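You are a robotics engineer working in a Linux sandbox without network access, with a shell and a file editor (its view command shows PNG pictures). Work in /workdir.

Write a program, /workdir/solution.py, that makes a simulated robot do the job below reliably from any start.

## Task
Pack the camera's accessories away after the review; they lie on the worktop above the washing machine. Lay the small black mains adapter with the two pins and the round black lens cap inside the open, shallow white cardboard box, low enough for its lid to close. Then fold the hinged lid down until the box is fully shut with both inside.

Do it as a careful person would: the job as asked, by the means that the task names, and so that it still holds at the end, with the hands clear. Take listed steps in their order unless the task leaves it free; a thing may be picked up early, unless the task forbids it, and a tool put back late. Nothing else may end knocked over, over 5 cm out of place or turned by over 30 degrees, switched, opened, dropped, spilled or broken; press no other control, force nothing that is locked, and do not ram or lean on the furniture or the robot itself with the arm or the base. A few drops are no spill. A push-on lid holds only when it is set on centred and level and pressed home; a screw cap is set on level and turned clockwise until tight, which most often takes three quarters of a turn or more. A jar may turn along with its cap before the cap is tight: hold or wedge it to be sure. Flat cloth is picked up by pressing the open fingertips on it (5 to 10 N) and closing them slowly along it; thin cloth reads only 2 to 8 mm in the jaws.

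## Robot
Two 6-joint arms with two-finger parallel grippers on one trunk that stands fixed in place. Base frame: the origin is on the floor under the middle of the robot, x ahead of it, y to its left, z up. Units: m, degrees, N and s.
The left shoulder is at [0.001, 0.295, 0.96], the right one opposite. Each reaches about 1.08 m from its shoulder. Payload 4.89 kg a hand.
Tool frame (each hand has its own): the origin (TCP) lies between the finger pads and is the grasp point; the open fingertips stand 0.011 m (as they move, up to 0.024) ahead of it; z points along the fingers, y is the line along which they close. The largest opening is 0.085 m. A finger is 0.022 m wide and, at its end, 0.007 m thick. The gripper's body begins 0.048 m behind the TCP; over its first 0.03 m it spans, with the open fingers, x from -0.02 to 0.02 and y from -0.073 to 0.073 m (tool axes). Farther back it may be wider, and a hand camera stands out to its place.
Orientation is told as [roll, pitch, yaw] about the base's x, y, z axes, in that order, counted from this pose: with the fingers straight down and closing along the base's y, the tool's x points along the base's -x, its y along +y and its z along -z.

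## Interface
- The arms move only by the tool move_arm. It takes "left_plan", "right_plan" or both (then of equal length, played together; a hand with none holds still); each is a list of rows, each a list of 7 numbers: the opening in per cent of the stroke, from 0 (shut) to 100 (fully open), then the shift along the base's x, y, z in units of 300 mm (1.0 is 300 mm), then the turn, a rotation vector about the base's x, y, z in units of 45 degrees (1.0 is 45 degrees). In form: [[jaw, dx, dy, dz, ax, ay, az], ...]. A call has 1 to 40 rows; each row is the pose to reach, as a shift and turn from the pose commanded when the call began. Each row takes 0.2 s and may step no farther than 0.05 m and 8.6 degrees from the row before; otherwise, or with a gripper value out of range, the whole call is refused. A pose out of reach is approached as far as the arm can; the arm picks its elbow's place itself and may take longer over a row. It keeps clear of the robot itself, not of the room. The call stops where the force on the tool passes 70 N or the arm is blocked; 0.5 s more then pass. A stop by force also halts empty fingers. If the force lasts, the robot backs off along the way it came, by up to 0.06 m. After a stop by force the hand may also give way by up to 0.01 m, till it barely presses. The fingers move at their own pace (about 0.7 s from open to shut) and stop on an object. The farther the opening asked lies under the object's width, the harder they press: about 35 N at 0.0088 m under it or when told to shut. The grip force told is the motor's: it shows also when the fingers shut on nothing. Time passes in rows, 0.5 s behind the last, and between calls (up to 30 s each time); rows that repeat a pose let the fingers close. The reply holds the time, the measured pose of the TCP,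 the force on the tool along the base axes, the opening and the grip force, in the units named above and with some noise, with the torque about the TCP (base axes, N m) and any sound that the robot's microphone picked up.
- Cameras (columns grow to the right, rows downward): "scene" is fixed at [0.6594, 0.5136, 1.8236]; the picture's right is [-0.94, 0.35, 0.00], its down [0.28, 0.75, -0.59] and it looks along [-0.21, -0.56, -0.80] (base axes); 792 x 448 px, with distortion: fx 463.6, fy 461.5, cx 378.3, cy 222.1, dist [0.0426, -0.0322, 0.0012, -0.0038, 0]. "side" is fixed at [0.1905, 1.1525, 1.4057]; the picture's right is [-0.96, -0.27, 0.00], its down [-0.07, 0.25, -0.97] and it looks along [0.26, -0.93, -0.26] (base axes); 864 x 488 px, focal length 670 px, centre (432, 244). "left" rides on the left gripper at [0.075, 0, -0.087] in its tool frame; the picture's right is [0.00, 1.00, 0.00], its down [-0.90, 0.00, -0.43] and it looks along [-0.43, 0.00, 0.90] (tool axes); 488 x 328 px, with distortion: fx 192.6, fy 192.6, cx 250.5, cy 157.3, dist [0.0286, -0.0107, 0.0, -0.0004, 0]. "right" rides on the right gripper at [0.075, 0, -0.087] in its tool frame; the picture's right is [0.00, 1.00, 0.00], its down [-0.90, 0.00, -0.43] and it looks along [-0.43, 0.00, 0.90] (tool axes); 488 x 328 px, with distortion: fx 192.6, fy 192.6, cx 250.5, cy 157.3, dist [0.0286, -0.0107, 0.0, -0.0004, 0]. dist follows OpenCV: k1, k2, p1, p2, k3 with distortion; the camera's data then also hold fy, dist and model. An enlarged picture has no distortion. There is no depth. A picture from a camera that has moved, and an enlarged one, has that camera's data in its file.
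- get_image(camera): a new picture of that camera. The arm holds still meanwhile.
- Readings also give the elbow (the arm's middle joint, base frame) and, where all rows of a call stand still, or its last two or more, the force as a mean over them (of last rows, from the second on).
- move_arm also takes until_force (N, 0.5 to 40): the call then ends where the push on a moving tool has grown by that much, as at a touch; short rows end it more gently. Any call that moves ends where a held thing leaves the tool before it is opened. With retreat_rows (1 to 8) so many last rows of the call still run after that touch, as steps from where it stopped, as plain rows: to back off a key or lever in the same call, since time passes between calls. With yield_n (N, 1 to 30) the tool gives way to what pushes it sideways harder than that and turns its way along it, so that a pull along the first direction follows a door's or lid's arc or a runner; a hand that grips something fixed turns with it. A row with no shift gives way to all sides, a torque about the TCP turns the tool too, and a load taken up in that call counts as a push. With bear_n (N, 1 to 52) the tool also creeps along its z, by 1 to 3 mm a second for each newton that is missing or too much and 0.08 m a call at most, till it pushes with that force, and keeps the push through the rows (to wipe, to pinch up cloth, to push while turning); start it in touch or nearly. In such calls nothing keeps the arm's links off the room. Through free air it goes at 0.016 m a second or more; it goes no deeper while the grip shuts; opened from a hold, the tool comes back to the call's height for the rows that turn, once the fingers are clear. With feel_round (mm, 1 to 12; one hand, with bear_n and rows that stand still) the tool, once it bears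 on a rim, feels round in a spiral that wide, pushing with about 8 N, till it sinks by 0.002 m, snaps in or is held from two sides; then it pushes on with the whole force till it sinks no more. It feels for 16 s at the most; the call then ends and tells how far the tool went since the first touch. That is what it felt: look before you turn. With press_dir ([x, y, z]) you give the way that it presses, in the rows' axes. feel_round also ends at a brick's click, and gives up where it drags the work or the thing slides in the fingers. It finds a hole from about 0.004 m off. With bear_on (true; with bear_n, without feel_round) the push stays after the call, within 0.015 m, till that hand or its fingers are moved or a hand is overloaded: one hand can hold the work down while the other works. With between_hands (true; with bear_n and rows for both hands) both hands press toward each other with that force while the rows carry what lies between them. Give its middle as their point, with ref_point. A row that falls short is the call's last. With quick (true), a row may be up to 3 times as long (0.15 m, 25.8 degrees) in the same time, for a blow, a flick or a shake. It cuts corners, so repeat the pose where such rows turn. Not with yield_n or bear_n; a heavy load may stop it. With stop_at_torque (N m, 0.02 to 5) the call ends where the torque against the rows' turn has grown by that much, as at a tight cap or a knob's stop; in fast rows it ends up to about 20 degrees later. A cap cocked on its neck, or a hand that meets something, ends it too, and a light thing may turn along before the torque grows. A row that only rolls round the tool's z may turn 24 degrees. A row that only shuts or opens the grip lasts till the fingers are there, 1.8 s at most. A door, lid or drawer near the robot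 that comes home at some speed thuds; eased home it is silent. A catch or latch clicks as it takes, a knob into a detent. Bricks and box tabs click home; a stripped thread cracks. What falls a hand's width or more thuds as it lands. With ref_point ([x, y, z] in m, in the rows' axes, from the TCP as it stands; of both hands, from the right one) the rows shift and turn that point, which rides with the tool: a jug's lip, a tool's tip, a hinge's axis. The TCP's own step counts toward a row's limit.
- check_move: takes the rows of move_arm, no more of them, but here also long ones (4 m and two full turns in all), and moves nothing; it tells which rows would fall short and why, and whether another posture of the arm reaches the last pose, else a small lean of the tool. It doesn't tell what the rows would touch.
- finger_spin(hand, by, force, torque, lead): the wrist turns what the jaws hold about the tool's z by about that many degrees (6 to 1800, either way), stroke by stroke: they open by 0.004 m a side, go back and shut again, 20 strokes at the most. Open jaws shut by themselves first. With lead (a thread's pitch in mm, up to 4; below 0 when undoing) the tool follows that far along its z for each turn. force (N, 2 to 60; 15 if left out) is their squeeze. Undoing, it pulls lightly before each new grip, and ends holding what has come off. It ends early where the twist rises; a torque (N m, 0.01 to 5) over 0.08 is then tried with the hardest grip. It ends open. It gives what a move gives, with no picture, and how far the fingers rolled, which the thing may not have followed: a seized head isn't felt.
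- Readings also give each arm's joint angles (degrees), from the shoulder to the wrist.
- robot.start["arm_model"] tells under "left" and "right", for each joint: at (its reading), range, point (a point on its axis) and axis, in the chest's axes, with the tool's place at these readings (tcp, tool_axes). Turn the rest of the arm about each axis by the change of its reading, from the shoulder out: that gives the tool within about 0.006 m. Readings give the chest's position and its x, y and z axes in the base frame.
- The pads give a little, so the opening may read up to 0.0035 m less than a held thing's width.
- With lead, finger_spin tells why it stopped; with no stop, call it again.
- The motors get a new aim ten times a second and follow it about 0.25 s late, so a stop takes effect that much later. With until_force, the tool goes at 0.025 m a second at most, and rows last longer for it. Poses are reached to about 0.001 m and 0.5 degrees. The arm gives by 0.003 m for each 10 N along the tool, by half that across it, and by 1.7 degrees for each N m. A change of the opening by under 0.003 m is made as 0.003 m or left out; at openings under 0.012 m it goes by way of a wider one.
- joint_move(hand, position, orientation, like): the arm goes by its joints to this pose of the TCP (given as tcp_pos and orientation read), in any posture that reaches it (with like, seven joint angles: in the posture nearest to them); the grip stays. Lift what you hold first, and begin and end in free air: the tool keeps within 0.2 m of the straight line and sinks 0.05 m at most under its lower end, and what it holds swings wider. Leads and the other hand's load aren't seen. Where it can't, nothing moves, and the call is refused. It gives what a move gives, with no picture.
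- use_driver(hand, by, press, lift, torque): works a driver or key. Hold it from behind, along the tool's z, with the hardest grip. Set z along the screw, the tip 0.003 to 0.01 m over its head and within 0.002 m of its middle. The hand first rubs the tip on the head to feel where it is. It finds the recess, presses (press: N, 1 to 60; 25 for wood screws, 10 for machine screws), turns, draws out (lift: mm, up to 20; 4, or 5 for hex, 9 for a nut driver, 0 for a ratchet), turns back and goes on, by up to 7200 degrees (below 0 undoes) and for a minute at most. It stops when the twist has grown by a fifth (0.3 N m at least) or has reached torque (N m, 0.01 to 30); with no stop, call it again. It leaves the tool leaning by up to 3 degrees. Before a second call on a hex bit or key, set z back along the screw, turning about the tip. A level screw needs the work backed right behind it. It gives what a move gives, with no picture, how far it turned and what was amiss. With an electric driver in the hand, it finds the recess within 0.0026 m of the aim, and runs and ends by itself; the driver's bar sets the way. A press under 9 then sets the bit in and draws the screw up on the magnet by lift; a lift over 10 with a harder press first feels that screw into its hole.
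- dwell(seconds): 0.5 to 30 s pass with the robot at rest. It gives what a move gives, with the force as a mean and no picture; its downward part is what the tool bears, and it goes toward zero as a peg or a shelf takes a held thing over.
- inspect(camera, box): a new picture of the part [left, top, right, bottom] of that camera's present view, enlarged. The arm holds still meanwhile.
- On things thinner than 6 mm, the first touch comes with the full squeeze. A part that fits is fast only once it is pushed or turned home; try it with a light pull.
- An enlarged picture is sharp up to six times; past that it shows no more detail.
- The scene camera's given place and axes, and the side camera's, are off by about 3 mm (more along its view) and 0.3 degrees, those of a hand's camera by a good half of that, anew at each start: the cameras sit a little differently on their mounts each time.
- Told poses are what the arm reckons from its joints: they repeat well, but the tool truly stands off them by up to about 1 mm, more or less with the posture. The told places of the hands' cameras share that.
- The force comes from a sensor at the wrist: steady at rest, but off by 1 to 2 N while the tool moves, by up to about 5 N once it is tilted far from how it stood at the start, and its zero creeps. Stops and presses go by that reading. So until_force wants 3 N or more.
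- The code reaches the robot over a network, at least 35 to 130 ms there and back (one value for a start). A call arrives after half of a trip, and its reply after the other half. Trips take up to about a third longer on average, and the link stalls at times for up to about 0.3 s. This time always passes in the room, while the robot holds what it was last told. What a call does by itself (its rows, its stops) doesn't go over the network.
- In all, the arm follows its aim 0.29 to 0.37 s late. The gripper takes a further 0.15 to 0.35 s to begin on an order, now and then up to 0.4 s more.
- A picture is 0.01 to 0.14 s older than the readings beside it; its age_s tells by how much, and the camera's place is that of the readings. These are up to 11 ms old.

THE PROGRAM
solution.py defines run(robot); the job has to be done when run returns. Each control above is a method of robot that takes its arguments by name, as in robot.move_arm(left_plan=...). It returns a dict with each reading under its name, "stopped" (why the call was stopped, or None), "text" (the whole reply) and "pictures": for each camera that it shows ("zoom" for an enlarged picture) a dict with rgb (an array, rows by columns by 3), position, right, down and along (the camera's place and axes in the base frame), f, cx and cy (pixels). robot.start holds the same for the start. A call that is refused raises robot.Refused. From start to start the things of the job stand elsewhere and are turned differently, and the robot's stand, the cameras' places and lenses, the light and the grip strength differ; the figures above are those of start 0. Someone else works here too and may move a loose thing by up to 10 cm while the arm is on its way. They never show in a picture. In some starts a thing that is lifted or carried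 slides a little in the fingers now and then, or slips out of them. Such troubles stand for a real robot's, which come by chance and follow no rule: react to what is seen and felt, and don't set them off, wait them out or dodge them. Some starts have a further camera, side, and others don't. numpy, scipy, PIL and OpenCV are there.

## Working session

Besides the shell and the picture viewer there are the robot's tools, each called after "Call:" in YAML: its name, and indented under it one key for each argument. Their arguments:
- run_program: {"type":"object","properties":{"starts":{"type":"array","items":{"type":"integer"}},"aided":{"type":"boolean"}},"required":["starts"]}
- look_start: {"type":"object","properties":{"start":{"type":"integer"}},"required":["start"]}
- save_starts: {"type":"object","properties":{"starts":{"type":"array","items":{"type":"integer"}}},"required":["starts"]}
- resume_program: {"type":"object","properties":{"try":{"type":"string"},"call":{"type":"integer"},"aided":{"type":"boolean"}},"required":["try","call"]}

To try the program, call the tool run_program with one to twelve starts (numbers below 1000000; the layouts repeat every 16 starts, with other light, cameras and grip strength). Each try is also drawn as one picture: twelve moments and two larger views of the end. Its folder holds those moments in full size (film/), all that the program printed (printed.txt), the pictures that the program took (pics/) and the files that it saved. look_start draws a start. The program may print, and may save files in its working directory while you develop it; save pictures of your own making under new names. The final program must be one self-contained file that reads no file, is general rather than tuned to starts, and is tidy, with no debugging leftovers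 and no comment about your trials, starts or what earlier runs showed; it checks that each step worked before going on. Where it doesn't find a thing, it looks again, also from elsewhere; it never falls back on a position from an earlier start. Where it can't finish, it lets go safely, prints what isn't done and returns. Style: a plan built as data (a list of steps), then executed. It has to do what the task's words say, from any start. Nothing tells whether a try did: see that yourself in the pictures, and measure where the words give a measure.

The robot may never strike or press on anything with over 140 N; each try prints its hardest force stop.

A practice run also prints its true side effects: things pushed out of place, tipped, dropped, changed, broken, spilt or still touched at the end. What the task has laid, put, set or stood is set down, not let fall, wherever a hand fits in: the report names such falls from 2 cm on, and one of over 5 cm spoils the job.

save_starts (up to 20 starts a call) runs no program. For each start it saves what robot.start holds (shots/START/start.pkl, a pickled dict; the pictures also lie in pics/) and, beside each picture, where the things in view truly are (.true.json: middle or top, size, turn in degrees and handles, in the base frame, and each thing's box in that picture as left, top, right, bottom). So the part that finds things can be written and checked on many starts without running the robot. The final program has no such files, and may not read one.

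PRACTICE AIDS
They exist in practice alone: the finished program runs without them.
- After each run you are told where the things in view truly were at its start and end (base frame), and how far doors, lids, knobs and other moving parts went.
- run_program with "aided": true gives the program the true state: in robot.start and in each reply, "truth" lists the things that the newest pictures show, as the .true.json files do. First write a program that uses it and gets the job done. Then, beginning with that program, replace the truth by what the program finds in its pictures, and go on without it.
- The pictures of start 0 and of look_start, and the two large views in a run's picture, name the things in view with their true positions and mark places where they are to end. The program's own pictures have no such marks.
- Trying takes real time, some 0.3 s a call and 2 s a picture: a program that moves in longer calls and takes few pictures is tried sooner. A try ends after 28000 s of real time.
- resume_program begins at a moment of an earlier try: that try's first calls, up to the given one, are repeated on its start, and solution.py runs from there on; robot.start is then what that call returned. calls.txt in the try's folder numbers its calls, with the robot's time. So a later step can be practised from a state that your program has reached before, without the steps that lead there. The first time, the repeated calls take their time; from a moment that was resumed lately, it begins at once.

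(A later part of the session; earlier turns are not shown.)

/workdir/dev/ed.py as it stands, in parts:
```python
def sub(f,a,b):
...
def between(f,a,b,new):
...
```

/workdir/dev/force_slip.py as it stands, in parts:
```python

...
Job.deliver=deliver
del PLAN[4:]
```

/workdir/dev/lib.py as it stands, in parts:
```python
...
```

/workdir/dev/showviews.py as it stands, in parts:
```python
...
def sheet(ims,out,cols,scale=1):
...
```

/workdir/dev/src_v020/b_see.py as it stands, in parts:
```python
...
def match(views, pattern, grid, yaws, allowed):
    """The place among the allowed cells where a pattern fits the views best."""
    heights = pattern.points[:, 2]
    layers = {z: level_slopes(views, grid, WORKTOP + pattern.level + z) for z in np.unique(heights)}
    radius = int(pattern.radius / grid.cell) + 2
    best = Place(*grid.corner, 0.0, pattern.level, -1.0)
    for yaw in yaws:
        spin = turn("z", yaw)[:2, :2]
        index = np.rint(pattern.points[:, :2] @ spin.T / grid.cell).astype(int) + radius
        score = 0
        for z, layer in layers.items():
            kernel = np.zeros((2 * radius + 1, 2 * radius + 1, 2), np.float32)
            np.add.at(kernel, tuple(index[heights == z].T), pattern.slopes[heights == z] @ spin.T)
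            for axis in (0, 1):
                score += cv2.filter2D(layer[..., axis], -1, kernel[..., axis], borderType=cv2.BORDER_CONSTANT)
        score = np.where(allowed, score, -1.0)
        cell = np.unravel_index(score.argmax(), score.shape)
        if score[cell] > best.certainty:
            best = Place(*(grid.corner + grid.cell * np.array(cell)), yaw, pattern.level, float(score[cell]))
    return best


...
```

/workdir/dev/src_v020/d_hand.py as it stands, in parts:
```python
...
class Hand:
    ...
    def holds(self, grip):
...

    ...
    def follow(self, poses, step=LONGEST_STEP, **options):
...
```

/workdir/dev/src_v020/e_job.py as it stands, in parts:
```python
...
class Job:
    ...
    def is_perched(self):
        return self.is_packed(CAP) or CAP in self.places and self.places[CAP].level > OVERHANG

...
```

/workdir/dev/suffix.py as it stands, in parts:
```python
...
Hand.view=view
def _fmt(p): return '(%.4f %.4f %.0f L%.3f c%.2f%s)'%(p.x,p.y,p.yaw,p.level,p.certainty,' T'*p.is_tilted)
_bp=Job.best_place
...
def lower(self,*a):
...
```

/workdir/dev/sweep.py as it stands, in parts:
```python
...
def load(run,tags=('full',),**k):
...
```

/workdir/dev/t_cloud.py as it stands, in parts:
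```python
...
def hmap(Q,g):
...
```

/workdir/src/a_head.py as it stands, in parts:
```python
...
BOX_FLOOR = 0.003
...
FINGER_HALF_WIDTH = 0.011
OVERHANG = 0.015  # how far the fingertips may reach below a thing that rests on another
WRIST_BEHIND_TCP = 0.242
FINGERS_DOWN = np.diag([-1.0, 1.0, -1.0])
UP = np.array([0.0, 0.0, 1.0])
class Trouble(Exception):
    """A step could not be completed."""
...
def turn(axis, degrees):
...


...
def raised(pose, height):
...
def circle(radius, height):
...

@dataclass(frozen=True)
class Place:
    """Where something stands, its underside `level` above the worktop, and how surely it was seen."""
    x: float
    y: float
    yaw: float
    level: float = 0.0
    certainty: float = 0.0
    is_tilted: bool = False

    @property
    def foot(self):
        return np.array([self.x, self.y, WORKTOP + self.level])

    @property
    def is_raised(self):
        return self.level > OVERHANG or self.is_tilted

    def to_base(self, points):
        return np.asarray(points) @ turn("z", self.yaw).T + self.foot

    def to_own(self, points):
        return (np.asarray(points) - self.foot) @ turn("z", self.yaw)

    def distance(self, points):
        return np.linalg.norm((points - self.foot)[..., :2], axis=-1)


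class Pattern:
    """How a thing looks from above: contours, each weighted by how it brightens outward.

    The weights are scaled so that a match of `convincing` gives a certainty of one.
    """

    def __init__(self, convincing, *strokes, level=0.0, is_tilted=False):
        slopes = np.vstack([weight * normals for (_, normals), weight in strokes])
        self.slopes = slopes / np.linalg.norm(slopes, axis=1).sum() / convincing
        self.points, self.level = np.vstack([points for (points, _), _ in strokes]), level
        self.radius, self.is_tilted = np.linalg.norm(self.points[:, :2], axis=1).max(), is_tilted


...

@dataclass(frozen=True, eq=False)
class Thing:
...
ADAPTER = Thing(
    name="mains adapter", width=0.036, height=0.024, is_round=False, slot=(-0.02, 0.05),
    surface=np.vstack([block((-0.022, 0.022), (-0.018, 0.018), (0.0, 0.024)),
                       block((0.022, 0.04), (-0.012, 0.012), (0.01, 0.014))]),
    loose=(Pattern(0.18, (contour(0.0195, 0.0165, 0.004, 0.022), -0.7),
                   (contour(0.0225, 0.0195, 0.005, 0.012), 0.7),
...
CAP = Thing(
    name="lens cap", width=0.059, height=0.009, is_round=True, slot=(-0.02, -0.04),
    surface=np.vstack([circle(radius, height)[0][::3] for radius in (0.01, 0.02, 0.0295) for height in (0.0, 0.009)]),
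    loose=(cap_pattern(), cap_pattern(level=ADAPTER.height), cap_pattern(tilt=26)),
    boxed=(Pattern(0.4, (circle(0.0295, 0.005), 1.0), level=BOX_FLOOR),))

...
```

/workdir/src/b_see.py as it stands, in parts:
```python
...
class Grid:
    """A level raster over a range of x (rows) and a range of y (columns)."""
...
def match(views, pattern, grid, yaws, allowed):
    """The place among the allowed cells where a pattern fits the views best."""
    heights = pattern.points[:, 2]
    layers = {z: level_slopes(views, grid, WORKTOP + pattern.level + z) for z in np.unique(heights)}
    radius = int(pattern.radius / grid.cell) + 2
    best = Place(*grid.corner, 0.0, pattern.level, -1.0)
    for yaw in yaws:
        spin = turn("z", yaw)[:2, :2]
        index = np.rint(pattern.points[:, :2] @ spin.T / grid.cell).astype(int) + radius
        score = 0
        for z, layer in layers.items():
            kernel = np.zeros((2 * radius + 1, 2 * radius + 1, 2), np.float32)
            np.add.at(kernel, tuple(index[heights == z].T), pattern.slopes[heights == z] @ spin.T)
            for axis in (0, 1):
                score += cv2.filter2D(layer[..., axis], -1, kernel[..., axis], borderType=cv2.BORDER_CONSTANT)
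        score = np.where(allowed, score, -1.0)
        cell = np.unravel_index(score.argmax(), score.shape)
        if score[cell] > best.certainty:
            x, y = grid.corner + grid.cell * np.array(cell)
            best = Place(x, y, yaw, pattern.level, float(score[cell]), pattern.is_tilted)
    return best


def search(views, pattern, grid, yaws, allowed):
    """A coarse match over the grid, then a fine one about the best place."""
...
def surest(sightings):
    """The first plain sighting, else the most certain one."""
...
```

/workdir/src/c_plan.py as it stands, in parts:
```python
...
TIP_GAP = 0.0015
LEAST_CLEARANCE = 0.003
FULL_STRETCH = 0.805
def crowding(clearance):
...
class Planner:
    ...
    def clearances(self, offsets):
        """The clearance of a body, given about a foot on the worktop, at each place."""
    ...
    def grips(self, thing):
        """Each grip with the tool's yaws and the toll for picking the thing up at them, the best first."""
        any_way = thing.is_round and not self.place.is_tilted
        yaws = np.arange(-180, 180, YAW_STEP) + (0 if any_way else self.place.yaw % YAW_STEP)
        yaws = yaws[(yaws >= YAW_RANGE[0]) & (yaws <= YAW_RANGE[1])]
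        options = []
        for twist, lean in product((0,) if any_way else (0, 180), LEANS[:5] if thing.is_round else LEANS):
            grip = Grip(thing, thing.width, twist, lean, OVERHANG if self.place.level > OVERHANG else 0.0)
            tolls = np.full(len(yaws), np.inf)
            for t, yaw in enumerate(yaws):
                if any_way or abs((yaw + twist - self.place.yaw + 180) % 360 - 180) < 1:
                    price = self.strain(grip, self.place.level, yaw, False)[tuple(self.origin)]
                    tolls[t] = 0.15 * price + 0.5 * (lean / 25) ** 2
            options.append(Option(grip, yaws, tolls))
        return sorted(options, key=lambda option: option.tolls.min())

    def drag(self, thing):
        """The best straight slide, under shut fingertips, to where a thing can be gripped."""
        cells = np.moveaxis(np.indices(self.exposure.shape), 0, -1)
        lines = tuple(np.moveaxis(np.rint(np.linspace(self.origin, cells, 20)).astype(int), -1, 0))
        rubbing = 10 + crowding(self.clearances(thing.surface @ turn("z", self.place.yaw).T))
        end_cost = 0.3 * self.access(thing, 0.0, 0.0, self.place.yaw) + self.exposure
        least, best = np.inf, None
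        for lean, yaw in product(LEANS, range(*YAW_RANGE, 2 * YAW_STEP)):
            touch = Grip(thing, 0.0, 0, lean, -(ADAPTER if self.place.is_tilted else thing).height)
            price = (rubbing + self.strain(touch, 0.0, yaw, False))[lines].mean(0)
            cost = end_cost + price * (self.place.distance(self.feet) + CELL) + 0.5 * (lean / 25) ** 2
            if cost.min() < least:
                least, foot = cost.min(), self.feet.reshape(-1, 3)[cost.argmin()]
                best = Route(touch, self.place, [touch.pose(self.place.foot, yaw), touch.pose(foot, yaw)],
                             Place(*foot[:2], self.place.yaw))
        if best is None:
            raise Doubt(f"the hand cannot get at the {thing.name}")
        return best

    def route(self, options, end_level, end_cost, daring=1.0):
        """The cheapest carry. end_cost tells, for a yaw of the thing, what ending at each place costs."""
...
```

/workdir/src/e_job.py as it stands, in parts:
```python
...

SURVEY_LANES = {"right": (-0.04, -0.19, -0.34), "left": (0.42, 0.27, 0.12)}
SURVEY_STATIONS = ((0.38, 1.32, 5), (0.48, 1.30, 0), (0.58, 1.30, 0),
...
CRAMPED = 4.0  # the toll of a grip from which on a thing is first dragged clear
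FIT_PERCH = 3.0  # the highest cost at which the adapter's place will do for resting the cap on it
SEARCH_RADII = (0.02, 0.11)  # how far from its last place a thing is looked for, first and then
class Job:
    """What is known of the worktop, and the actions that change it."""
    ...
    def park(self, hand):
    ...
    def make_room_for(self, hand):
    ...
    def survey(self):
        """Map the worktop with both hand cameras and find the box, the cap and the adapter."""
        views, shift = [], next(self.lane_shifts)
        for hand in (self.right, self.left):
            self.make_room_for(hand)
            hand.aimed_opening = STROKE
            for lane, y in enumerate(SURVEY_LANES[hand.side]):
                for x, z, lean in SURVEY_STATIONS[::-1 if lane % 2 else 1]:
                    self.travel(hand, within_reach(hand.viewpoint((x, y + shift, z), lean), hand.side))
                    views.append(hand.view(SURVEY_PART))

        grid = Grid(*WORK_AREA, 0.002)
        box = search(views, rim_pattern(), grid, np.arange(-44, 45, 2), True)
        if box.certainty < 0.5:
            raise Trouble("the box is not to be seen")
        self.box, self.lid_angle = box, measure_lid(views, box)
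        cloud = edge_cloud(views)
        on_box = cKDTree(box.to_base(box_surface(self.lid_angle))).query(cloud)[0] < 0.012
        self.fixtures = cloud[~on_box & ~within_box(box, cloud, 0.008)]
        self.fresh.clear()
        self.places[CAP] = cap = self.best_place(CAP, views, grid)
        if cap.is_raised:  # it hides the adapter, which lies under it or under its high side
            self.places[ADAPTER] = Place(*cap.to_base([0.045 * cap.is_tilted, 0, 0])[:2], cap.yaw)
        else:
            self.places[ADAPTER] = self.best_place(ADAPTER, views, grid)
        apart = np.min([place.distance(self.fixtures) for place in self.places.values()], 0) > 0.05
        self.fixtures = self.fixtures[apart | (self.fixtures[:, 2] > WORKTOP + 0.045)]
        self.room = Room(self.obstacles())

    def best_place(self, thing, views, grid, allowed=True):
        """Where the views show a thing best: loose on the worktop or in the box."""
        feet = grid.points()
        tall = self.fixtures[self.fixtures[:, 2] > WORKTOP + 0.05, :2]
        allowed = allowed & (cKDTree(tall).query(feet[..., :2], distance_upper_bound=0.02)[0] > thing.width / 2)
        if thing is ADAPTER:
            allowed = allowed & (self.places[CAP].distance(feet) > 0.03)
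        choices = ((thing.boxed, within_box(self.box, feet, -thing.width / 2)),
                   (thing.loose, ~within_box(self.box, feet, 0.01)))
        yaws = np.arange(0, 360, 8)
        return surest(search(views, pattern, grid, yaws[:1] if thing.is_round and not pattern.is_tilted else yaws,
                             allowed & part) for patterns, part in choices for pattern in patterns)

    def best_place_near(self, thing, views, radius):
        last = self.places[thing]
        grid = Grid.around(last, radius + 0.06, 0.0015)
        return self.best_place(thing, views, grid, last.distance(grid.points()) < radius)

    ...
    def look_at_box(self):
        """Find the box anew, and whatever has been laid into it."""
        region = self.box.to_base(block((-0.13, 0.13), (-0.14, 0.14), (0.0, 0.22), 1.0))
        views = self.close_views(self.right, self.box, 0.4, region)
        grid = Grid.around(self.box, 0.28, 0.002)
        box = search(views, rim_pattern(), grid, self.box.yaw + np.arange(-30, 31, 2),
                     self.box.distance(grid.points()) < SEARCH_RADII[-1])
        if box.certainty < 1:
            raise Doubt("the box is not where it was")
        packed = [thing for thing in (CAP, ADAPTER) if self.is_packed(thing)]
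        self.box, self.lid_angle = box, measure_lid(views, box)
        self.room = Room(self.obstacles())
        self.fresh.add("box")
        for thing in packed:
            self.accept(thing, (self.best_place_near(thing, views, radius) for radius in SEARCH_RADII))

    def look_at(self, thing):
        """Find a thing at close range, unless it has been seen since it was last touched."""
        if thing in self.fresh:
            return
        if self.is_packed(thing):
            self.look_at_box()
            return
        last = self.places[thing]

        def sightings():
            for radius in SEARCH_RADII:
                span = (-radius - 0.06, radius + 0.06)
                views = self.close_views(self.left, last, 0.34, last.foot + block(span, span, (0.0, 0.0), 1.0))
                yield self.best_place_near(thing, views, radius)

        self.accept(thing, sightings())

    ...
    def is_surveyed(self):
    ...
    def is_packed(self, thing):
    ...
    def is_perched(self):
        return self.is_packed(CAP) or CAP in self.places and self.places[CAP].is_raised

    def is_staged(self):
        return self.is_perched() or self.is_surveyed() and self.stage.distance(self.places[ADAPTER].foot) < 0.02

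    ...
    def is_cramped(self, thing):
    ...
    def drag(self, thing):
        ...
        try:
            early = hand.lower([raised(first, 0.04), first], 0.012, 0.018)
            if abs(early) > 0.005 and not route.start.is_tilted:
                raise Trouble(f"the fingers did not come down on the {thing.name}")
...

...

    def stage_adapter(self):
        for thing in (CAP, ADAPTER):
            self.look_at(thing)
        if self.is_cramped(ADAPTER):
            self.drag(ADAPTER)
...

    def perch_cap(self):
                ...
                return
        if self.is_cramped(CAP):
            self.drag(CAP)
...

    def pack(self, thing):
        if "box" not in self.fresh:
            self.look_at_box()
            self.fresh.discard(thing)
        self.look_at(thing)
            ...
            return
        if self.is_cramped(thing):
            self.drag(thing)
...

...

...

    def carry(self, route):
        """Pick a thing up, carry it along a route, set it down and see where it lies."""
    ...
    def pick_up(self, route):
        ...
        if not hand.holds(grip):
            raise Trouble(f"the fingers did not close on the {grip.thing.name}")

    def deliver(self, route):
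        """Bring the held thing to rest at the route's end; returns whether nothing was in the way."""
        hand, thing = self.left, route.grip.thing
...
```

```bash
cd /workdir && cat > /tmp/e3.py <<'E'
from ed import *
A,B,Cc,D,Ee=('a_head.py','b_see.py','c_plan.py','d_hand.py','e_job.py')
sub(A,'    is_tilted: bool = False\n','')
between(A,'''    @property
    def is_raised''','    def to_base','')
between(A,'    def __init__(self, convincing','@dataclass(frozen=True, eq=False)','''    def __init__(self, convincing, *strokes, level=0.0, is_round=False):
        slopes = np.vstack([weight * normals for (_, normals), weight in strokes])
        self.slopes = slopes / np.linalg.norm(slopes, axis=1).sum() / convincing
        self.points, self.level = np.vstack([points for (points, _), _ in strokes]), level
        self.radius = np.linalg.norm(self.points[:, :2], axis=1).max()
        self.yaws = np.arange(0, 1 if is_round else 360, 8)


def cap_pattern(level=0.0, tilt=0):
    """The cap's rim and bevel. With a tilt, one side of it leans on something."""
    strokes = []
    for radius, height, weight in ((0.0308, 0.003, 1.0), (0.028, 0.003, -1.0), (0.024, 0.003, 0.3),
                                   (0.0265, 0.012, 0.7), (0.0235, 0.012, -0.7)):
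        points, normals = circle(radius, height)
        points = points @ turn("y", tilt) + UP * 0.0295 * np.sin(np.radians(tilt))
        points[:, 2] = 0.003 * np.rint(points[:, 2] / 0.003)
        strokes.append(((points, normals), weight))
    return Pattern(0.14, *strokes, level=level, is_round=not tilt)


''')
sub(A,'cap_pattern(tilt=26)','cap_pattern(tilt=21)')
sub(A,'(circle(0.0295, 0.005), 1.0), level=BOX_FLOOR),))','(circle(0.0295, 0.005), 1.0), level=BOX_FLOOR, is_round=True),))')
sub(A,'OVERHANG = 0.015  # how far the fingertips may reach below a thing that rests on another\n','')
sub(Cc,'LEAST_CLEARANCE =','OVERHANG = 0.015  # how far the fingertips may reach below a thing that rests on another\nLEAST_CLEARANCE =')
sub(B,'''            x, y = grid.corner + grid.cell * np.array(cell)
            best = Place(x, y, yaw, pattern.level, float(score[cell]), pattern.is_tilted)
''','''            best = Place(*(grid.corner + grid.cell * np.array(cell)), yaw, pattern.level, float(score[cell]))
''')
sub(Cc,'        any_way = thing.is_round and not self.place.is_tilted\n','')
s=open('src/'+Cc).read().replace('any_way','thing.is_round'); open('src/'+Cc,'w').write(s)
sub(Cc,'-(ADAPTER if self.place.is_tilted else thing).height','-thing.height')
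between(Ee,'        if cap.is_raised:','        apart =','''        is_hidden = cap.level > OVERHANG
        self.places[ADAPTER] = Place(cap.x, cap.y, 0.0) if is_hidden else self.best_place(ADAPTER, views, grid)
''')
between(Ee,'        yaws = np.arange(0, 360, 8)','    def best_place_near','''        return surest(search(views, pattern, grid, pattern.yaws, allowed & part)
                      for patterns, part in choices for pattern in patterns)

''')
sub(Ee,'self.places[CAP].is_raised','self.places[CAP].level > OVERHANG')
sub(Ee,'''        """Find a thing at close range, unless it has been seen since it was last touched."""
        if thing in self.fresh:
            return
        if self.is_packed(thing):
''','''        """Find a thing at close range: first where it should be, then round about."""
        if thing is BOX or self.is_packed(thing):
''')
sub(Ee,'self.fresh.add("box")','self.fresh.add(BOX)')
sub(Ee,'SURVEY_LANES =','BOX = "box"\nSURVEY_LANES =')
sub(Ee,'FIT_PERCH =','APART = 0.068  # from this distance on, the cap cannot be leaning on the adapter\nFIT_PERCH =')
sub(Ee,'''    def is_staged(self):
        return self.is_perched() or self.is_surveyed() and self.stage''','''    def is_apart(self):
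        return self.is_perched() or self.is_surveyed() and self.places[CAP].distance(self.places[ADAPTER].foot) > APART

    def is_staged(self):
        return self.is_perched() or self.is_surveyed() and self.stage''')
sub(Ee,'''            early = hand.lower([raised(first, 0.04), first], 0.012, 0.018)
            if abs(early) > 0.005 and not route.start.is_tilted:''','''            early = hand.lower([raised(first, 0.04), first])
            if abs(early) > 0.005:''')
sub(Ee,'''    def stage_adapter(self):
        for thing in (CAP, ADAPTER):
            self.look_at(thing)
''','''    def set_cap_apart(self):
        planner = self.planner(CAP)
        end_cost = np.where(self.places[ADAPTER].distance(planner.feet) > APART + 0.02,
                            0.4 * crowding(planner.clearances(CAP.surface)) + planner.exposure, np.inf)
        self.carry(planner.route(planner.grips(CAP), 0.0, lambda yaw: end_cost, 0.2))

    def stage_adapter(self):
''')
between(Ee,'''        for thing in (CAP, ADAPTER):
            self.look_at(thing)
            if self.is_perched()''','        if self.is_cramped(CAP)','')
between(Ee,'''        if "box" not in self.fresh:
            self.look_at_box()
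            self.fresh.discard''','        if self.is_cramped(thing)','')
between(Ee,'''        if "box" not in self.fresh:''','        self.make_room_for(hand)\n        self.fresh.clear()\n        hand.aimed_opening = 0.045','')
sub(Ee,'''            raise Trouble(f"the fingers did not close on the {grip.thing.name}")
''','''            raise Trouble(f"the fingers did not close on the {grip.thing.name}")
        if hand.follow(route.way[:1]) or not hand.holds(grip):
            raise Trouble(f"the {grip.thing.name} did not come up with the fingers")
''')
between(Ee,'@dataclass(frozen=True)\nclass Step',None,'''@dataclass(frozen=True)
class Step:
    aim: str
    is_done: Callable
    act: Callable
    needs: tuple = ()  # what must have been seen since a hand last touched anything
    tries: int = 8


PLAN = [
    Step("find the box, the adapter and the cap", Job.is_surveyed, Job.survey, tries=4),
    Step("lay the cap flat, apart from the adapter", Job.is_apart, Job.set_cap_apart, (CAP,)),
    Step("set the adapter in a clear place near the cap", Job.is_staged, Job.stage_adapter, (CAP, ADAPTER)),
    Step("rest the cap on the adapter for a deep grip", Job.is_perched, Job.perch_cap, (CAP, ADAPTER)),
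    *(Step(f"lay the {thing.name} in the box", partial(Job.is_packed, thing=thing), partial(Job.pack, thing=thing),
           (BOX, thing)) for thing in (CAP, ADAPTER)),
    Step("fold the lid down", lambda job: job.lid_angle == 0, Job.fold_lid, (BOX,), tries=3),
    Step("make sure that the box is shut", lambda job: job.is_shut, Job.press_lid, tries=3),
]


def open_steps(job):
    return [step for step in PLAN if not step.is_done(job)]


def run(robot):
    """Always work on the first step that does not hold, so that a mishap leads back to the step it undid."""
    job, tries = Job(robot), Counter()
    while (step := next(iter(open_steps(job)), None)) and tries[step] < step.tries:
        unseen = [thing for thing in step.needs if thing not in job.fresh]
        try:
            if unseen:
                job.look_at(unseen[0])
                continue
            step.act(job)
        except (Trouble, robot.Refused) as trouble:
            print(f"Trying to {step.aim}: {trouble}.")
            if isinstance(trouble, Doubt):
                job.places.clear()
        tries[step] += 1
    for hand in (job.left, job.right):
        try:
            job.park(hand)
        except (Trouble, robot.Refused) as trouble:
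            print(f"Withdrawing: {trouble}.")
    print("Not done: " + "; ".join(step.aim for step in open_steps(job)) + "." if step else "Done.")
''')
E
PYTHONPATH=dev python /tmp/e3.py; sed -i "s/,' T'\*p.is_tilted//; s/c%.2f%s)/c%.2f)/" dev/suffix.py; sed -i 's/del PLAN\[4:\]/del PLAN[4:]/' dev/force_slip.py; ./mk.sh && cat dev/force_slip.py >> solution.py; python -m pyflakes solution.py 2>&1 | head
```

```text
1212 solution.py
python3.13: No module named pyflakes
```

Call:
run_program:
  starts: [3,9,14,1,10,12]
  aided: true

```text
start 3: the program ran to its end; ended at 379 s after 216 calls; force stops 0; side effects: none; picture: runs/026_start3/film.png
truly, at the start (base frame, m): mains adapter middle [0.633, 0.147, 0.912], turned 1.0 degrees; camera box inside top [0.7, -0.16, 0.903], turned -90.0 degrees; lens cap middle [0.82, 0.21, 0.905], turned -90.0 degrees; camera box lid middle [0.8, -0.161, 1.026], turned to 98.0 degrees (shut 0.0, open 150.0)
truly, at the end (base frame, m): mains adapter middle [0.91, 0.16, 0.912], turned -44.0 degrees; camera box inside top [0.7, -0.16, 0.903], turned -90.0 degrees; lens cap middle [0.9, 0.169, 0.928], turned 70.0 degrees; camera box lid middle [0.8, -0.161, 1.026], turned to 98.0 degrees (shut 0.0, open 150.0); tumbler middle [0.72, 0.275, 0.946], turned -90.0 degrees
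truly, parts that move: camera box lid turns from 0 (shut) to 150 (open) degrees: 98 at the start, 98 to 98 on the way, 98 at the end; fryer timer dial turns from 0 (shut) to 300 (open) degrees: 0 at the start, 0 to 0 on the way, 0 at the end; left heat dial turns from 0 (shut) to 300 (open) degrees: 0 at the start, 0 to 0 on the way, 0 at the end; right heat dial turns from 0 (shut) to 300 (open) degrees: 0 at the start, 0 to 0 on the way, 0 at the end; left fryer drawer slides from 0 (shut) to 200 (open) mm: 0 at the start, 0 to 0 on the way, 0 at the end; right fryer drawer slides from 0 (shut) to 200 (open) mm: 0 at the start, 0 to 0 on the way, 0 at the end; program dial turns from 0 (shut) to 324 (open) degrees: 0 at the start, 0 to 0 on the way, 0 at the end; washer power button slides from 0 (shut) to 2 (open) mm: -0 at the start, -0 to -0 on the way, -0 at the end
Trying to rest the cap on the adapter for a deep grip: forced slip.
Trying to rest the cap on the adapter for a deep grip: the lens cap slipped out of the fingers.
Done.

start 9: the program ran to its end; ended at 362 s after 214 calls; force stops 0; side effects: none; picture: runs/026_start9/film.png
truly, at the start (base frame, m): mains adapter middle [0.56, 0.18, 0.912], turned -90.0 degrees; camera box inside top [0.6, -0.16, 0.903], turned -90.0 degrees; lens cap middle [0.72, 0.21, 0.905], turned -90.0 degrees; camera box lid middle [0.7, -0.16, 1.026], turned to 98.0 degrees (shut 0.0, open 150.0); tumbler middle [0.62, 0.275, 0.946], turned -90.0 degrees; latte mug middle [0.571, 0.043, 0.964], turned 166.0 degrees; tea mug middle [0.641, 0.098, 0.954], turned 167.0 degrees; left heat dial middle [0.812, 0.004, 1.192], turned to 0.0 degrees (shut 0.0, open 300.0); bottle cap middle [0.9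, 0.128, 1.122], turned -70.0 degrees; soap drawer middle [0.542, 0.204, 0.791], slid to 0.0 (shut 0.0, open 0.19); fryer timer dial middle [0.806, -0.104, 1.192], turned to 0.0 degrees (shut 0.0, open 300.0)
truly, at the end (base frame, m): mains adapter middle [0.573, 0.167, 0.912], turned -77.0 degrees; camera box inside top [0.6, -0.16, 0.903], turned -90.0 degrees; lens cap middle [0.571, 0.176, 0.928], turned -83.0 degrees; camera box lid middle [0.7, -0.16, 1.026], turned to 98.0 degrees (shut 0.0, open 150.0); tumbler middle [0.62, 0.275, 0.946], turned -90.0 degrees; right heat dial middle [0.801, -0.212, 1.192], turned to 0.0 degrees (shut 0.0, open 300.0); camera box middle [0.6, -0.16, 0.918], turned -90.0 degrees
truly, parts that move: camera box lid turns from 0 (shut) to 150 (open) degrees: 98 at the start, 98 to 98 on the way, 98 at the end; left heat dial turns from 0 (shut) to 300 (open) degrees: 0 at the start, 0 to 0 on the way, 0 at the end; soap drawer slides from 0 (shut) to 190 (open) mm: 0 at the start, 0 to 0 on the way, 0 at the end; fryer timer dial turns from 0 (shut) to 300 (open) degrees: 0 at the start, 0 to 0 on the way, 0 at the end; right heat dial turns from 0 (shut) to 300 (open) degrees: 0 at the start, 0 to 0 on the way, 0 at the end; left fryer drawer slides from 0 (shut) to 200 (open) mm: 0 at the start, 0 to 0 on the way, 0 at the end; right fryer drawer slides from 0 (shut) to 200 (open) mm: 0 at the start, 0 to 0 on the way, 0 at the end; tap spout turns from 0 (shut) to 60 (open) degrees: 0 at the start, 0 to 0 on the way, 0 at the end
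Trying to set the adapter in a clear place near the cap: the fingers did not close on the mains adapter.
Trying to rest the cap on the adapter for a deep grip: forced slip.
Done.

start 14: the program ran to its end; ended at 280 s after 172 calls; force stops 0; side effects: none; picture: runs/026_start14/film.png
truly, at the start (base frame, m): mains adapter middle [0.577, 0.152, 0.912], turned 129.0 degrees; camera box inside top [0.65, -0.16, 0.903], turned -90.0 degrees; lens cap middle [0.77, 0.21, 0.905], turned -90.0 degrees; camera box lid middle [0.75, -0.16, 1.026], turned to 98.0 degrees (shut 0.0, open 150.0)
truly, at the end (base frame, m): mains adapter middle [0.848, 0.207, 0.912], turned 145.0 degrees; camera box inside top [0.65, -0.16, 0.903], turned -90.0 degrees; lens cap middle [0.854, 0.203, 0.928], turned -163.0 degrees; camera box lid middle [0.75, -0.16, 1.026], turned to 98.0 degrees (shut 0.0, open 150.0); tumbler middle [0.67, 0.275, 0.946], turned -90.0 degrees; right heat dial middle [0.851, -0.212, 1.192], turned to 0.0 degrees (shut 0.0, open 300.0)
truly, parts that move: camera box lid turns from 0 (shut) to 150 (open) degrees: 98 at the start, 98 to 98 on the way, 98 at the end; fryer timer dial turns from 0 (shut) to 300 (open) degrees: 0 at the start, 0 to 0 on the way, 0 at the end; left heat dial turns from 0 (shut) to 300 (open) degrees: 0 at the start, 0 to 0 on the way, 0 at the end; right heat dial turns from 0 (shut) to 300 (open) degrees: 0 at the start, 0 to 0 on the way, 0 at the end; left fryer drawer slides from 0 (shut) to 200 (open) mm: 0 at the start, 0 to 0 on the way, 0 at the end; right fryer drawer slides from 0 (shut) to 200 (open) mm: 0 at the start, 0 to 0 on the way, 0 at the end; program dial turns from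 0 (shut) to 324 (open) degrees: 0 at the start, 0 to 0 on the way, 0 at the end; tap spout turns from 0 (shut) to 60 (open) degrees: 0 at the start, 0 to 0 on the way, 0 at the end
Trying to rest the cap on the adapter for a deep grip: forced slip.
Done.

start 1: the program ran to its end; ended at 405 s after 198 calls; force stops 0; side effects: lens cap was let fall 2 cm into its place; picture: runs/026_start1/film.png
truly, at the start (base frame, m): mains adapter middle [0.76, 0.367, 0.912], turned -38.0 degrees; camera box inside top [0.65, -0.11, 0.903], turned -90.0 degrees; lens cap middle [0.77, 0.26, 0.905], turned -90.0 degrees; camera box lid middle [0.75, -0.11, 1.026], turned to 98.0 degrees (shut 0.0, open 150.0); tumbler middle [0.67, 0.325, 0.946], turned -90.0 degrees; latte mug middle [0.621, 0.093, 0.964], turned 166.0 degrees; tea mug middle [0.691, 0.148, 0.954], turned 167.0 degrees; left heat dial middle [0.862, 0.054, 1.192], turned to 0.0 degrees (shut 0.0, open 300.0)
truly, at the end (base frame, m): mains adapter middle [0.881, 0.287, 0.912], turned -73.0 degrees; camera box inside top [0.65, -0.11, 0.903], turned -90.0 degrees; lens cap middle [0.811, 0.317, 0.905], turned -89.0 degrees; camera box lid middle [0.75, -0.11, 1.026], turned to 98.0 degrees (shut 0.0, open 150.0); tumbler middle [0.67, 0.325, 0.946], turned -90.0 degrees
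truly, parts that move: camera box lid turns from 0 (shut) to 150 (open) degrees: 98 at the start, 98 to 98 on the way, 98 at the end; left heat dial turns from 0 (shut) to 300 (open) degrees: 0 at the start, 0 to 0 on the way, 0 at the end; fryer timer dial turns from 0 (shut) to 300 (open) degrees: 0 at the start, 0 to 0 on the way, 0 at the end; right heat dial turns from 0 (shut) to 300 (open) degrees: 0 at the start, 0 to 0 on the way, 0 at the end; left fryer drawer slides from 0 (shut) to 200 (open) mm: 0 at the start, 0 to 0 on the way, 0 at the end; right fryer drawer slides from 0 (shut) to 200 (open) mm: 0 at the start, 0 to 0 on the way, 0 at the end; washer power button slides from 0 (shut) to 2 (open) mm: -0 at the start, -0 to -0 on the way, -0 at the end; program dial turns from 0 (shut) to 324 (open) degrees: 0 at the start, 0 to 0 on the way, 0 at the end
Trying to rest the cap on the adapter for a deep grip: forced slip.
Trying to lay the cap flat, apart from the adapter: the fingers met something on their way to the lens cap.
Trying to lay the cap flat, apart from the adapter: the fingers met something on their way to the lens cap.
Trying to lay the cap flat, apart from the adapter: the fingers met something on their way to the lens cap.
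Trying to lay the cap flat, apart from the adapter: the fingers met something on their way to the lens cap.
Trying to lay the cap flat, apart from the adapter: the fingers met something on their way to the lens cap.
Trying to lay the cap flat, apart from the adapter: the fingers met something on their way to the lens cap.
Trying to lay the cap flat, apart from the adapter: the fingers met something on their way to the lens cap.
Trying to lay the cap flat, apart from the adapter: the fingers met something on their way to the lens cap.
Not done: lay the cap flat, apart from the adapter; rest the cap on the adapter for a deep grip.

start 10: the program ran to its end; ended at 307 s after 172 calls; force stops 0; side effects: none; picture: runs/026_start10/film.png
truly, at the start (base frame, m): mains adapter middle [0.565, 0.27, 0.912], turned -91.0 degrees; camera box inside top [0.65, -0.21, 0.903], turned -90.0 degrees; lens cap middle [0.77, 0.16, 0.905], turned -90.0 degrees; camera box lid middle [0.75, -0.211, 1.026], turned to 98.0 degrees (shut 0.0, open 150.0); latte mug middle [0.621, -0.007, 0.964], turned 166.0 degrees; camera box middle [0.65, -0.21, 0.918], turned -90.0 degrees; guide leaflet middle [0.65, -0.155, 0.904], its own corners [[0.598, -0.123, 0.904], [0.602, -0.193, 0.904], [0.702, -0.187, 0.904], [0.698, -0.118, 0.904]], 100% lying open; right heat dial middle [0.85, -0.262, 1.192], turned to 0.0 degrees (shut 0.0, open 300.0); fryer timer dial middle [0.856, -0.154, 1.192], turned to 0.0 degrees (shut 0.0, open 300.0)
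truly, at the end (base frame, m): mains adapter middle [0.808, 0.237, 0.912], turned -77.0 degrees; camera box inside top [0.65, -0.21, 0.903], turned -90.0 degrees; lens cap middle [0.807, 0.247, 0.928], turned -120.0 degrees; camera box lid middle [0.75, -0.211, 1.026], turned to 98.0 degrees (shut 0.0, open 150.0); right heat dial middle [0.85, -0.262, 1.192], turned to 0.0 degrees (shut 0.0, open 300.0); tumbler middle [0.67, 0.225, 0.946], turned -90.0 degrees; camera box middle [0.65, -0.21, 0.918], turned -90.0 degrees
truly, parts that move: camera box lid turns from 0 (shut) to 150 (open) degrees: 98 at the start, 98 to 98 on the way, 98 at the end; right heat dial turns from 0 (shut) to 300 (open) degrees: 0 at the start, 0 to 0 on the way, 0 at the end; fryer timer dial turns from 0 (shut) to 300 (open) degrees: 0 at the start, 0 to 0 on the way, 0 at the end; left heat dial turns from 0 (shut) to 300 (open) degrees: 0 at the start, 0 to 0 on the way, 0 at the end; left fryer drawer slides from 0 (shut) to 200 (open) mm: 0 at the start, 0 to 0 on the way, 0 at the end; right fryer drawer slides from 0 (shut) to 200 (open) mm: 0 at the start, 0 to 0 on the way, 0 at the end; washer power button slides from 0 (shut) to 2 (open) mm: -0 at the start, -0 to -0 on the way, -0 at the end; tap spout turns from 0 (shut) to 60 (open) degrees: 0 at the start, 0 to 0 on the way, 0 at the end
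Trying to rest the cap on the adapter for a deep grip: forced slip.
Done.

start 12: the program ran to its end; ended at 352 s after 209 calls; force stops 0; side effects: none; picture: runs/026_start12/film.png
truly, at the start (base frame, m): mains adapter middle [0.581, 0.197, 0.912], turned -109.0 degrees; camera box inside top [0.65, -0.16, 0.903], turned -90.0 degrees; lens cap middle [0.77, 0.21, 0.905], turned -90.0 degrees; camera box lid middle [0.75, -0.161, 1.026], turned to 98.0 degrees (shut 0.0, open 150.0); latte mug middle [0.621, 0.043, 0.964], turned 166.0 degrees; right heat dial middle [0.85, -0.212, 1.192], turned to 0.0 degrees (shut 0.0, open 300.0); camera box middle [0.65, -0.16, 0.918], turned -90.0 degrees; tea mug middle [0.691, 0.098, 0.954], turned 167.0 degrees; guide leaflet middle [0.65, -0.105, 0.904], its own corners [[0.598, -0.073, 0.904], [0.602, -0.143, 0.904], [0.702, -0.137, 0.904], [0.698, -0.068, 0.904]], 100% lying open; tumbler middle [0.67, 0.275, 0.946], turned -90.0 degrees; fryer timer dial middle [0.856, -0.104, 1.192], turned to 0.0 degrees (shut 0.0, open 300.0); left heat dial middle [0.862, 0.004, 1.192], turned to 0.0 degrees (shut 0.0, open 300.0); right fryer drawer middle [0.868, -0.221, 0.996], slid to 0.0 (shut 0.0, open 0.2)
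truly, at the end (base frame, m): mains adapter middle [0.862, 0.163, 0.912], turned -64.0 degrees; camera box inside top [0.65, -0.16, 0.903], turned -90.0 degrees; lens cap middle [0.857, 0.173, 0.928], turned -77.0 degrees; camera box lid middle [0.75, -0.161, 1.026], turned to 98.0 degrees (shut 0.0, open 150.0); tumbler middle [0.67, 0.275, 0.946], turned -90.0 degrees; right heat dial middle [0.85, -0.212, 1.192], turned to 0.0 degrees (shut 0.0, open 300.0)
truly, parts that move: camera box lid turns from 0 (shut) to 150 (open) degrees: 98 at the start, 98 to 98 on the way, 98 at the end; right heat dial turns from 0 (shut) to 300 (open) degrees: 0 at the start, 0 to 0 on the way, 0 at the end; fryer timer dial turns from 0 (shut) to 300 (open) degrees: 0 at the start, 0 to 0 on the way, 0 at the end; left heat dial turns from 0 (shut) to 300 (open) degrees: 0 at the start, 0 to 0 on the way, 0 at the end; right fryer drawer slides from 0 (shut) to 200 (open) mm: 0 at the start, 0 to 0 on the way, 0 at the end; left fryer drawer slides from 0 (shut) to 200 (open) mm: 0 at the start, 0 to 0 on the way, 0 at the end; program dial turns from 0 (shut) to 324 (open) degrees: 0 at the start, 0 to 0 on the way, 0 at the end; tap spout turns from 0 (shut) to 60 (open) degrees: 0 at the start, 0 to 0 on the way, 0 at the end
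Trying to set the adapter in a clear place near the cap: the fingers did not close on the mains adapter.
Trying to rest the cap on the adapter for a deep grip: forced slip.
Done.
```

```bash
cd /workdir
for s in 1 9; do echo == $s; grep -v '^[0-9]*   [lr] ' runs/026_start$s/log.txt | grep -v BOX | sed -n '3,$p' | cut -c1-130 | head -24; done; echo; grep -h -A1 -E 'FORCED' runs/026_start{3,14,10,12}/log.txt | grep FORCED;  grep -h CARRY runs/026_start{3,14,10,12}/log.txt | grep lens | cut -c1-130
```

```text
== 1
100 SEE lens cap 3 (0.7695 0.2589 0 L0.000 c2.60) err -0.5 -1.1 yaw +0 L0.000 tilt 0
105 SEE mains adapter 3 (0.7519 0.3733 320 L0.000 c1.84) err -1.0 +0.8 yaw -2 L0.000 tilt 0
105 CARRY mains adapter lean -25 yaw -40>-70 cost 3.0 toll 1.9 clear 14 top 0.941 (0.8079 0.3493 -70 L0.000 c0.00)
124 EARLY -0.3
136 EARLY -0.1
146 SEE mains adapter 3 (0.8082 0.3490 288 L0.000 c1.87) err +0.2 +0.5 yaw -2 L0.000 tilt 0
154 SEE lens cap 3 (0.7693 0.2588 0 L0.000 c2.68) err -0.7 -1.2 yaw +0 L0.000 tilt 0
154 CARRY lens cap lean 0 yaw -75>-75 cost 1.4 toll 0.1 clear 16 top 0.959 (0.8082 0.3490 288 L0.024 c1.87)
174 EARLY -0.1
179 FORCED 0.023171325235460817 [ 0.00883154 -0.01036101]
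192 SEE lens cap 3 (0.7985 0.3540 333 L0.000 c0.40) err -12.5 +37.0 yaw +0 L0.000 tilt 0
199 SEE lens cap 3 (0.8099 0.3152 0 L0.000 c2.88) err -1.1 -1.8 yaw +0 L0.000 tilt 0
199 CARRY lens cap lean 0 yaw -105>-105 cost 3.9 toll 2.2 clear 18 top 0.959 (0.8099 0.2432 -105 L0.000 c0.00)
216 EARLY 23.2
226 SEE lens cap 3 (0.8105 0.3158 0 L0.000 c2.92) err -0.5 -1.2 yaw +0 L0.000 tilt 0
226 CARRY lens cap lean 0 yaw -90>-90 cost 2.5 toll 0.8 clear 18 top 0.959 (0.8105 0.2438 -90 L0.000 c0.00)
242 EARLY 22.0
252 SEE lens cap 3 (0.8103 0.3156 0 L0.000 c2.85) err -0.7 -1.4 yaw +0 L0.000 tilt 0
252 CARRY lens cap lean 0 yaw -90>-90 cost 2.5 toll 0.8 clear 18 top 0.959 (0.8103 0.2436 -90 L0.000 c0.00)
269 EARLY 17.6
278 SEE lens cap 3 (0.8109 0.3154 0 L0.000 c2.77) err -0.1 -1.6 yaw +0 L0.000 tilt 0
278 CARRY lens cap lean 0 yaw -90>-90 cost 2.5 toll 0.8 clear 18 top 0.959 (0.8109 0.2434 -90 L0.000 c0.00)
295 EARLY 17.7
304 SEE lens cap 3 (0.8107 0.3160 0 L0.000 c2.85) err -0.3 -1.0 yaw +0 L0.000 tilt 0
== 9
92 SEE lens cap 3 (0.7215 0.2089 0 L0.000 c2.72) err +1.5 -1.1 yaw +0 L0.000 tilt 0
97 SEE mains adapter 3 (0.5597 0.1883 272 L0.000 c1.83) err -0.3 -0.7 yaw +2 L0.000 tilt 0
97 CARRY mains adapter lean 0 yaw -88>-73 cost 5.9 toll 0.6 clear 20 top 0.939 (0.5757 0.1803 -73 L0.000 c0.00)
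118 EARLY -0.3
131 SEE lens cap 3 (0.7213 0.2088 0 L0.000 c2.66) err +1.3 -1.2 yaw +0 L0.000 tilt 0
137 SEE mains adapter 3 (0.5546 0.1894 94 L0.000 c0.75) err +20.1 -60.6 yaw -173 L0.000 tilt 0
142 SEE mains adapter 3 (0.5353 0.2516 266 L0.000 c2.03) err +0.8 +1.6 yaw -1 L0.000 tilt 0
142 DRAG mains adapter lean 0 yaw -150.0 (0.5353 0.2516 266 L0.000 c2.03) (0.5680 0.1960 266 L0.000 c0.00)
163 EARLY -0.5
177 SEE mains adapter 3 (0.5637 0.2001 269 L0.000 c1.85) err +0.3 -0.9 yaw +1 L0.000 tilt 0
183 SEE lens cap 3 (0.7211 0.2094 0 L0.000 c2.66) err +1.1 -0.6 yaw +0 L0.000 tilt 0
183 CARRY mains adapter lean 0 yaw -91>-76 cost 6.9 toll 1.1 clear 13 top 0.939 (0.5717 0.1761 -76 L0.000 c0.00)
203 EARLY -0.1
213 EARLY -0.3
223 SEE mains adapter 3 (0.5711 0.1756 285 L0.000 c1.94) err +0.1 -0.2 yaw +2 L0.000 tilt 0
229 SEE lens cap 3 (0.7217 0.2092 0 L0.000 c2.67) err +1.7 -0.8 yaw +0 L0.000 tilt 0
229 CARRY lens cap lean 0 yaw -75>-75 cost 2.5 toll 0.1 clear 16 top 0.959 (0.5711 0.1756 285 L0.024 c1.94)
249 EARLY -0.0
253 FORCED 0.041872103382057775 [0.00235148 0.01119613]
266 SEE lens cap 3 (0.5687 0.1731 258 L0.000 c0.74) err -50.3 -27.9 yaw +0 L0.000 tilt 0
272 SEE lens cap 3 (0.6205 0.2002 0 L0.000 c2.43) err +1.5 -0.8 yaw +0 L0.000 tilt 0
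272 CARRY lens cap lean -10 yaw -120>-120 cost 16.7 toll 11.3 clear 6 top 0.960 (0.7405 0.2082 -120 L0.000 c0.00)
290 EARLY -0.3
302 EARLY -0.4

175 FORCED 0.026651819561610925 [-0.00866147 -0.00956003]
170 FORCED 0.03629165835485569 [ 0.00221102 -0.00950066]
191 FORCED 0.038736930878076475 [-0.00833704  0.00411656]
238 FORCED 0.04727883004265863 [ 0.00666009 -0.00822503]
150 CARRY lens cap lean 10 yaw -75>-45 cost 2.1 toll 0.3 clear 16 top 0.960 (0.9014 0.1662 317 L0.024 c1.51)
195 CARRY lens cap lean 0 yaw 0>15 cost 2.6 toll 0.5 clear 20 top 0.959 (0.8076 0.1856 15 L0.000 c0.00)
242 CARRY lens cap lean 10 yaw -90>-60 cost 3.2 toll 0.4 clear 16 top 0.960 (0.9016 0.1663 317 L0.024 c1.51)
285 CARRY lens cap lean 0 yaw -135>-75 cost 10.7 toll 6.6 clear 6 top 0.959 (0.8075 0.1784 -75 L0.000 c0.00)
335 CARRY lens cap lean 10 yaw -90>-60 cost 3.0 toll 0.3 clear 16 top 0.960 (0.9018 0.1666 317 L0.024 c1.56)
147 CARRY lens cap lean 0 yaw 15>-30 cost 1.9 toll 0.0 clear 16 top 0.959 (0.8541 0.2027 144 L0.024 c1.99)
186 CARRY lens cap lean 0 yaw -150>-150 cost 3.3 toll 1.2 clear 16 top 0.959 (0.7635 0.1964 -150 L0.000 c0.00)
238 CARRY lens cap lean 0 yaw 15>-30 cost 2.1 toll 0.2 clear 16 top 0.959 (0.8544 0.2029 144 L0.024 c1.98)
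166 CARRY lens cap lean -10 yaw -75>-75 cost 1.7 toll 0.2 clear 16 top 0.960 (0.8060 0.2459 283 L0.024 c1.93)
210 CARRY lens cap lean 10 yaw -150>-150 cost 2.0 toll 0.3 clear 20 top 0.960 (0.7803 0.1399 -150 L0.000 c0.00)
260 CARRY lens cap lean 10 yaw -90>-90 cost 1.7 toll 0.1 clear 16 top 0.960 (0.8070 0.2455 282 L0.024 c1.98)
213 CARRY lens cap lean 10 yaw -75>-60 cost 1.9 toll 0.2 clear 16 top 0.960 (0.8578 0.1716 294 L0.024 c1.33)
258 CARRY lens cap lean 0 yaw 0>15 cost 1.6 toll 0.0 clear 27 top 0.959 (0.7685 0.1960 15 L0.000 c0.00)
305 CARRY lens cap lean 10 yaw -75>-75 cost 1.8 toll 0.3 clear 16 top 0.960 (0.8581 0.1712 294 L0.024 c1.35)
```

```bash
cd /workdir && cat dev/t_cloud.py | head -20; cat > dev/t_map.py <<'E'
from lib import *
from t_cloud import hmap
ims=[]
for run in sys.argv[1:]:
    P=np.load(f'runs/{run}/fixtures.npy'); im=hmap(P,Grid((.45,1.1),(-.1,.55),.0022)); cv2.putText(im,run,(3,14),0,.45,(255,255,255)); ims.append(im)
sheet(ims,'s.png',4)
E
python dev/t_map.py 026_start9 025_start9 026_start12 026_start3 026_start1 026_start14 026_start10 025_start0
```

```text
from lib import *
def hmap(Q,g):
    c,ins=g.cells(Q); H=np.zeros(g.shape); np.maximum.at(H,c,Q[ins,2]-0.9)
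    im=cv2.applyColorMap((H/0.34*255).clip(0,255).astype(np.uint8),cv2.COLORMAP_TURBO); im[H<=0]=0; return im
if __name__=='__main__':
  ims=[]; tags=sys.argv[1].split(',')
  for run in sys.argv[2:]:
    S,T=pickle.load(open(f'runs/{run}/survey.pkl','rb'))
    V=[mkview(p,pose) for tag,p,side,pose in S if tag in tags]; t=time.time()
    P,w,a=edge_cloud(V,((0.38,1.08),(-.44,.56)),np.arange(0.8,1.22,0.003)); print(time.time()-t,len(P))
    b=Place(*T['camera box inside']['top'][:2],0); g=Grid((b.x-.13,b.x+.32),(b.y-.14,b.y+.56),0.002)
    print(err(search(V,rim_pattern(),Grid(*WORK_AREA,0.003),np.arange(-90,90,3)),b),err(search(V,CAP.on_worktop,Grid(*WORK_AREA,0.002),[-90]),true_place(T,CAP)))
    for thr,n in((0.18,6),(0.22,5),(0.22,7),(0.26,5)): ims.append(hmap(P[(a>thr)&(w>=n*len(tags))],g))
  sheet([cv2.resize(i,None,fx=1.4,fy=1.4,interpolation=cv2.INTER_NEAREST) for i in ims],'m1.png',4)
```

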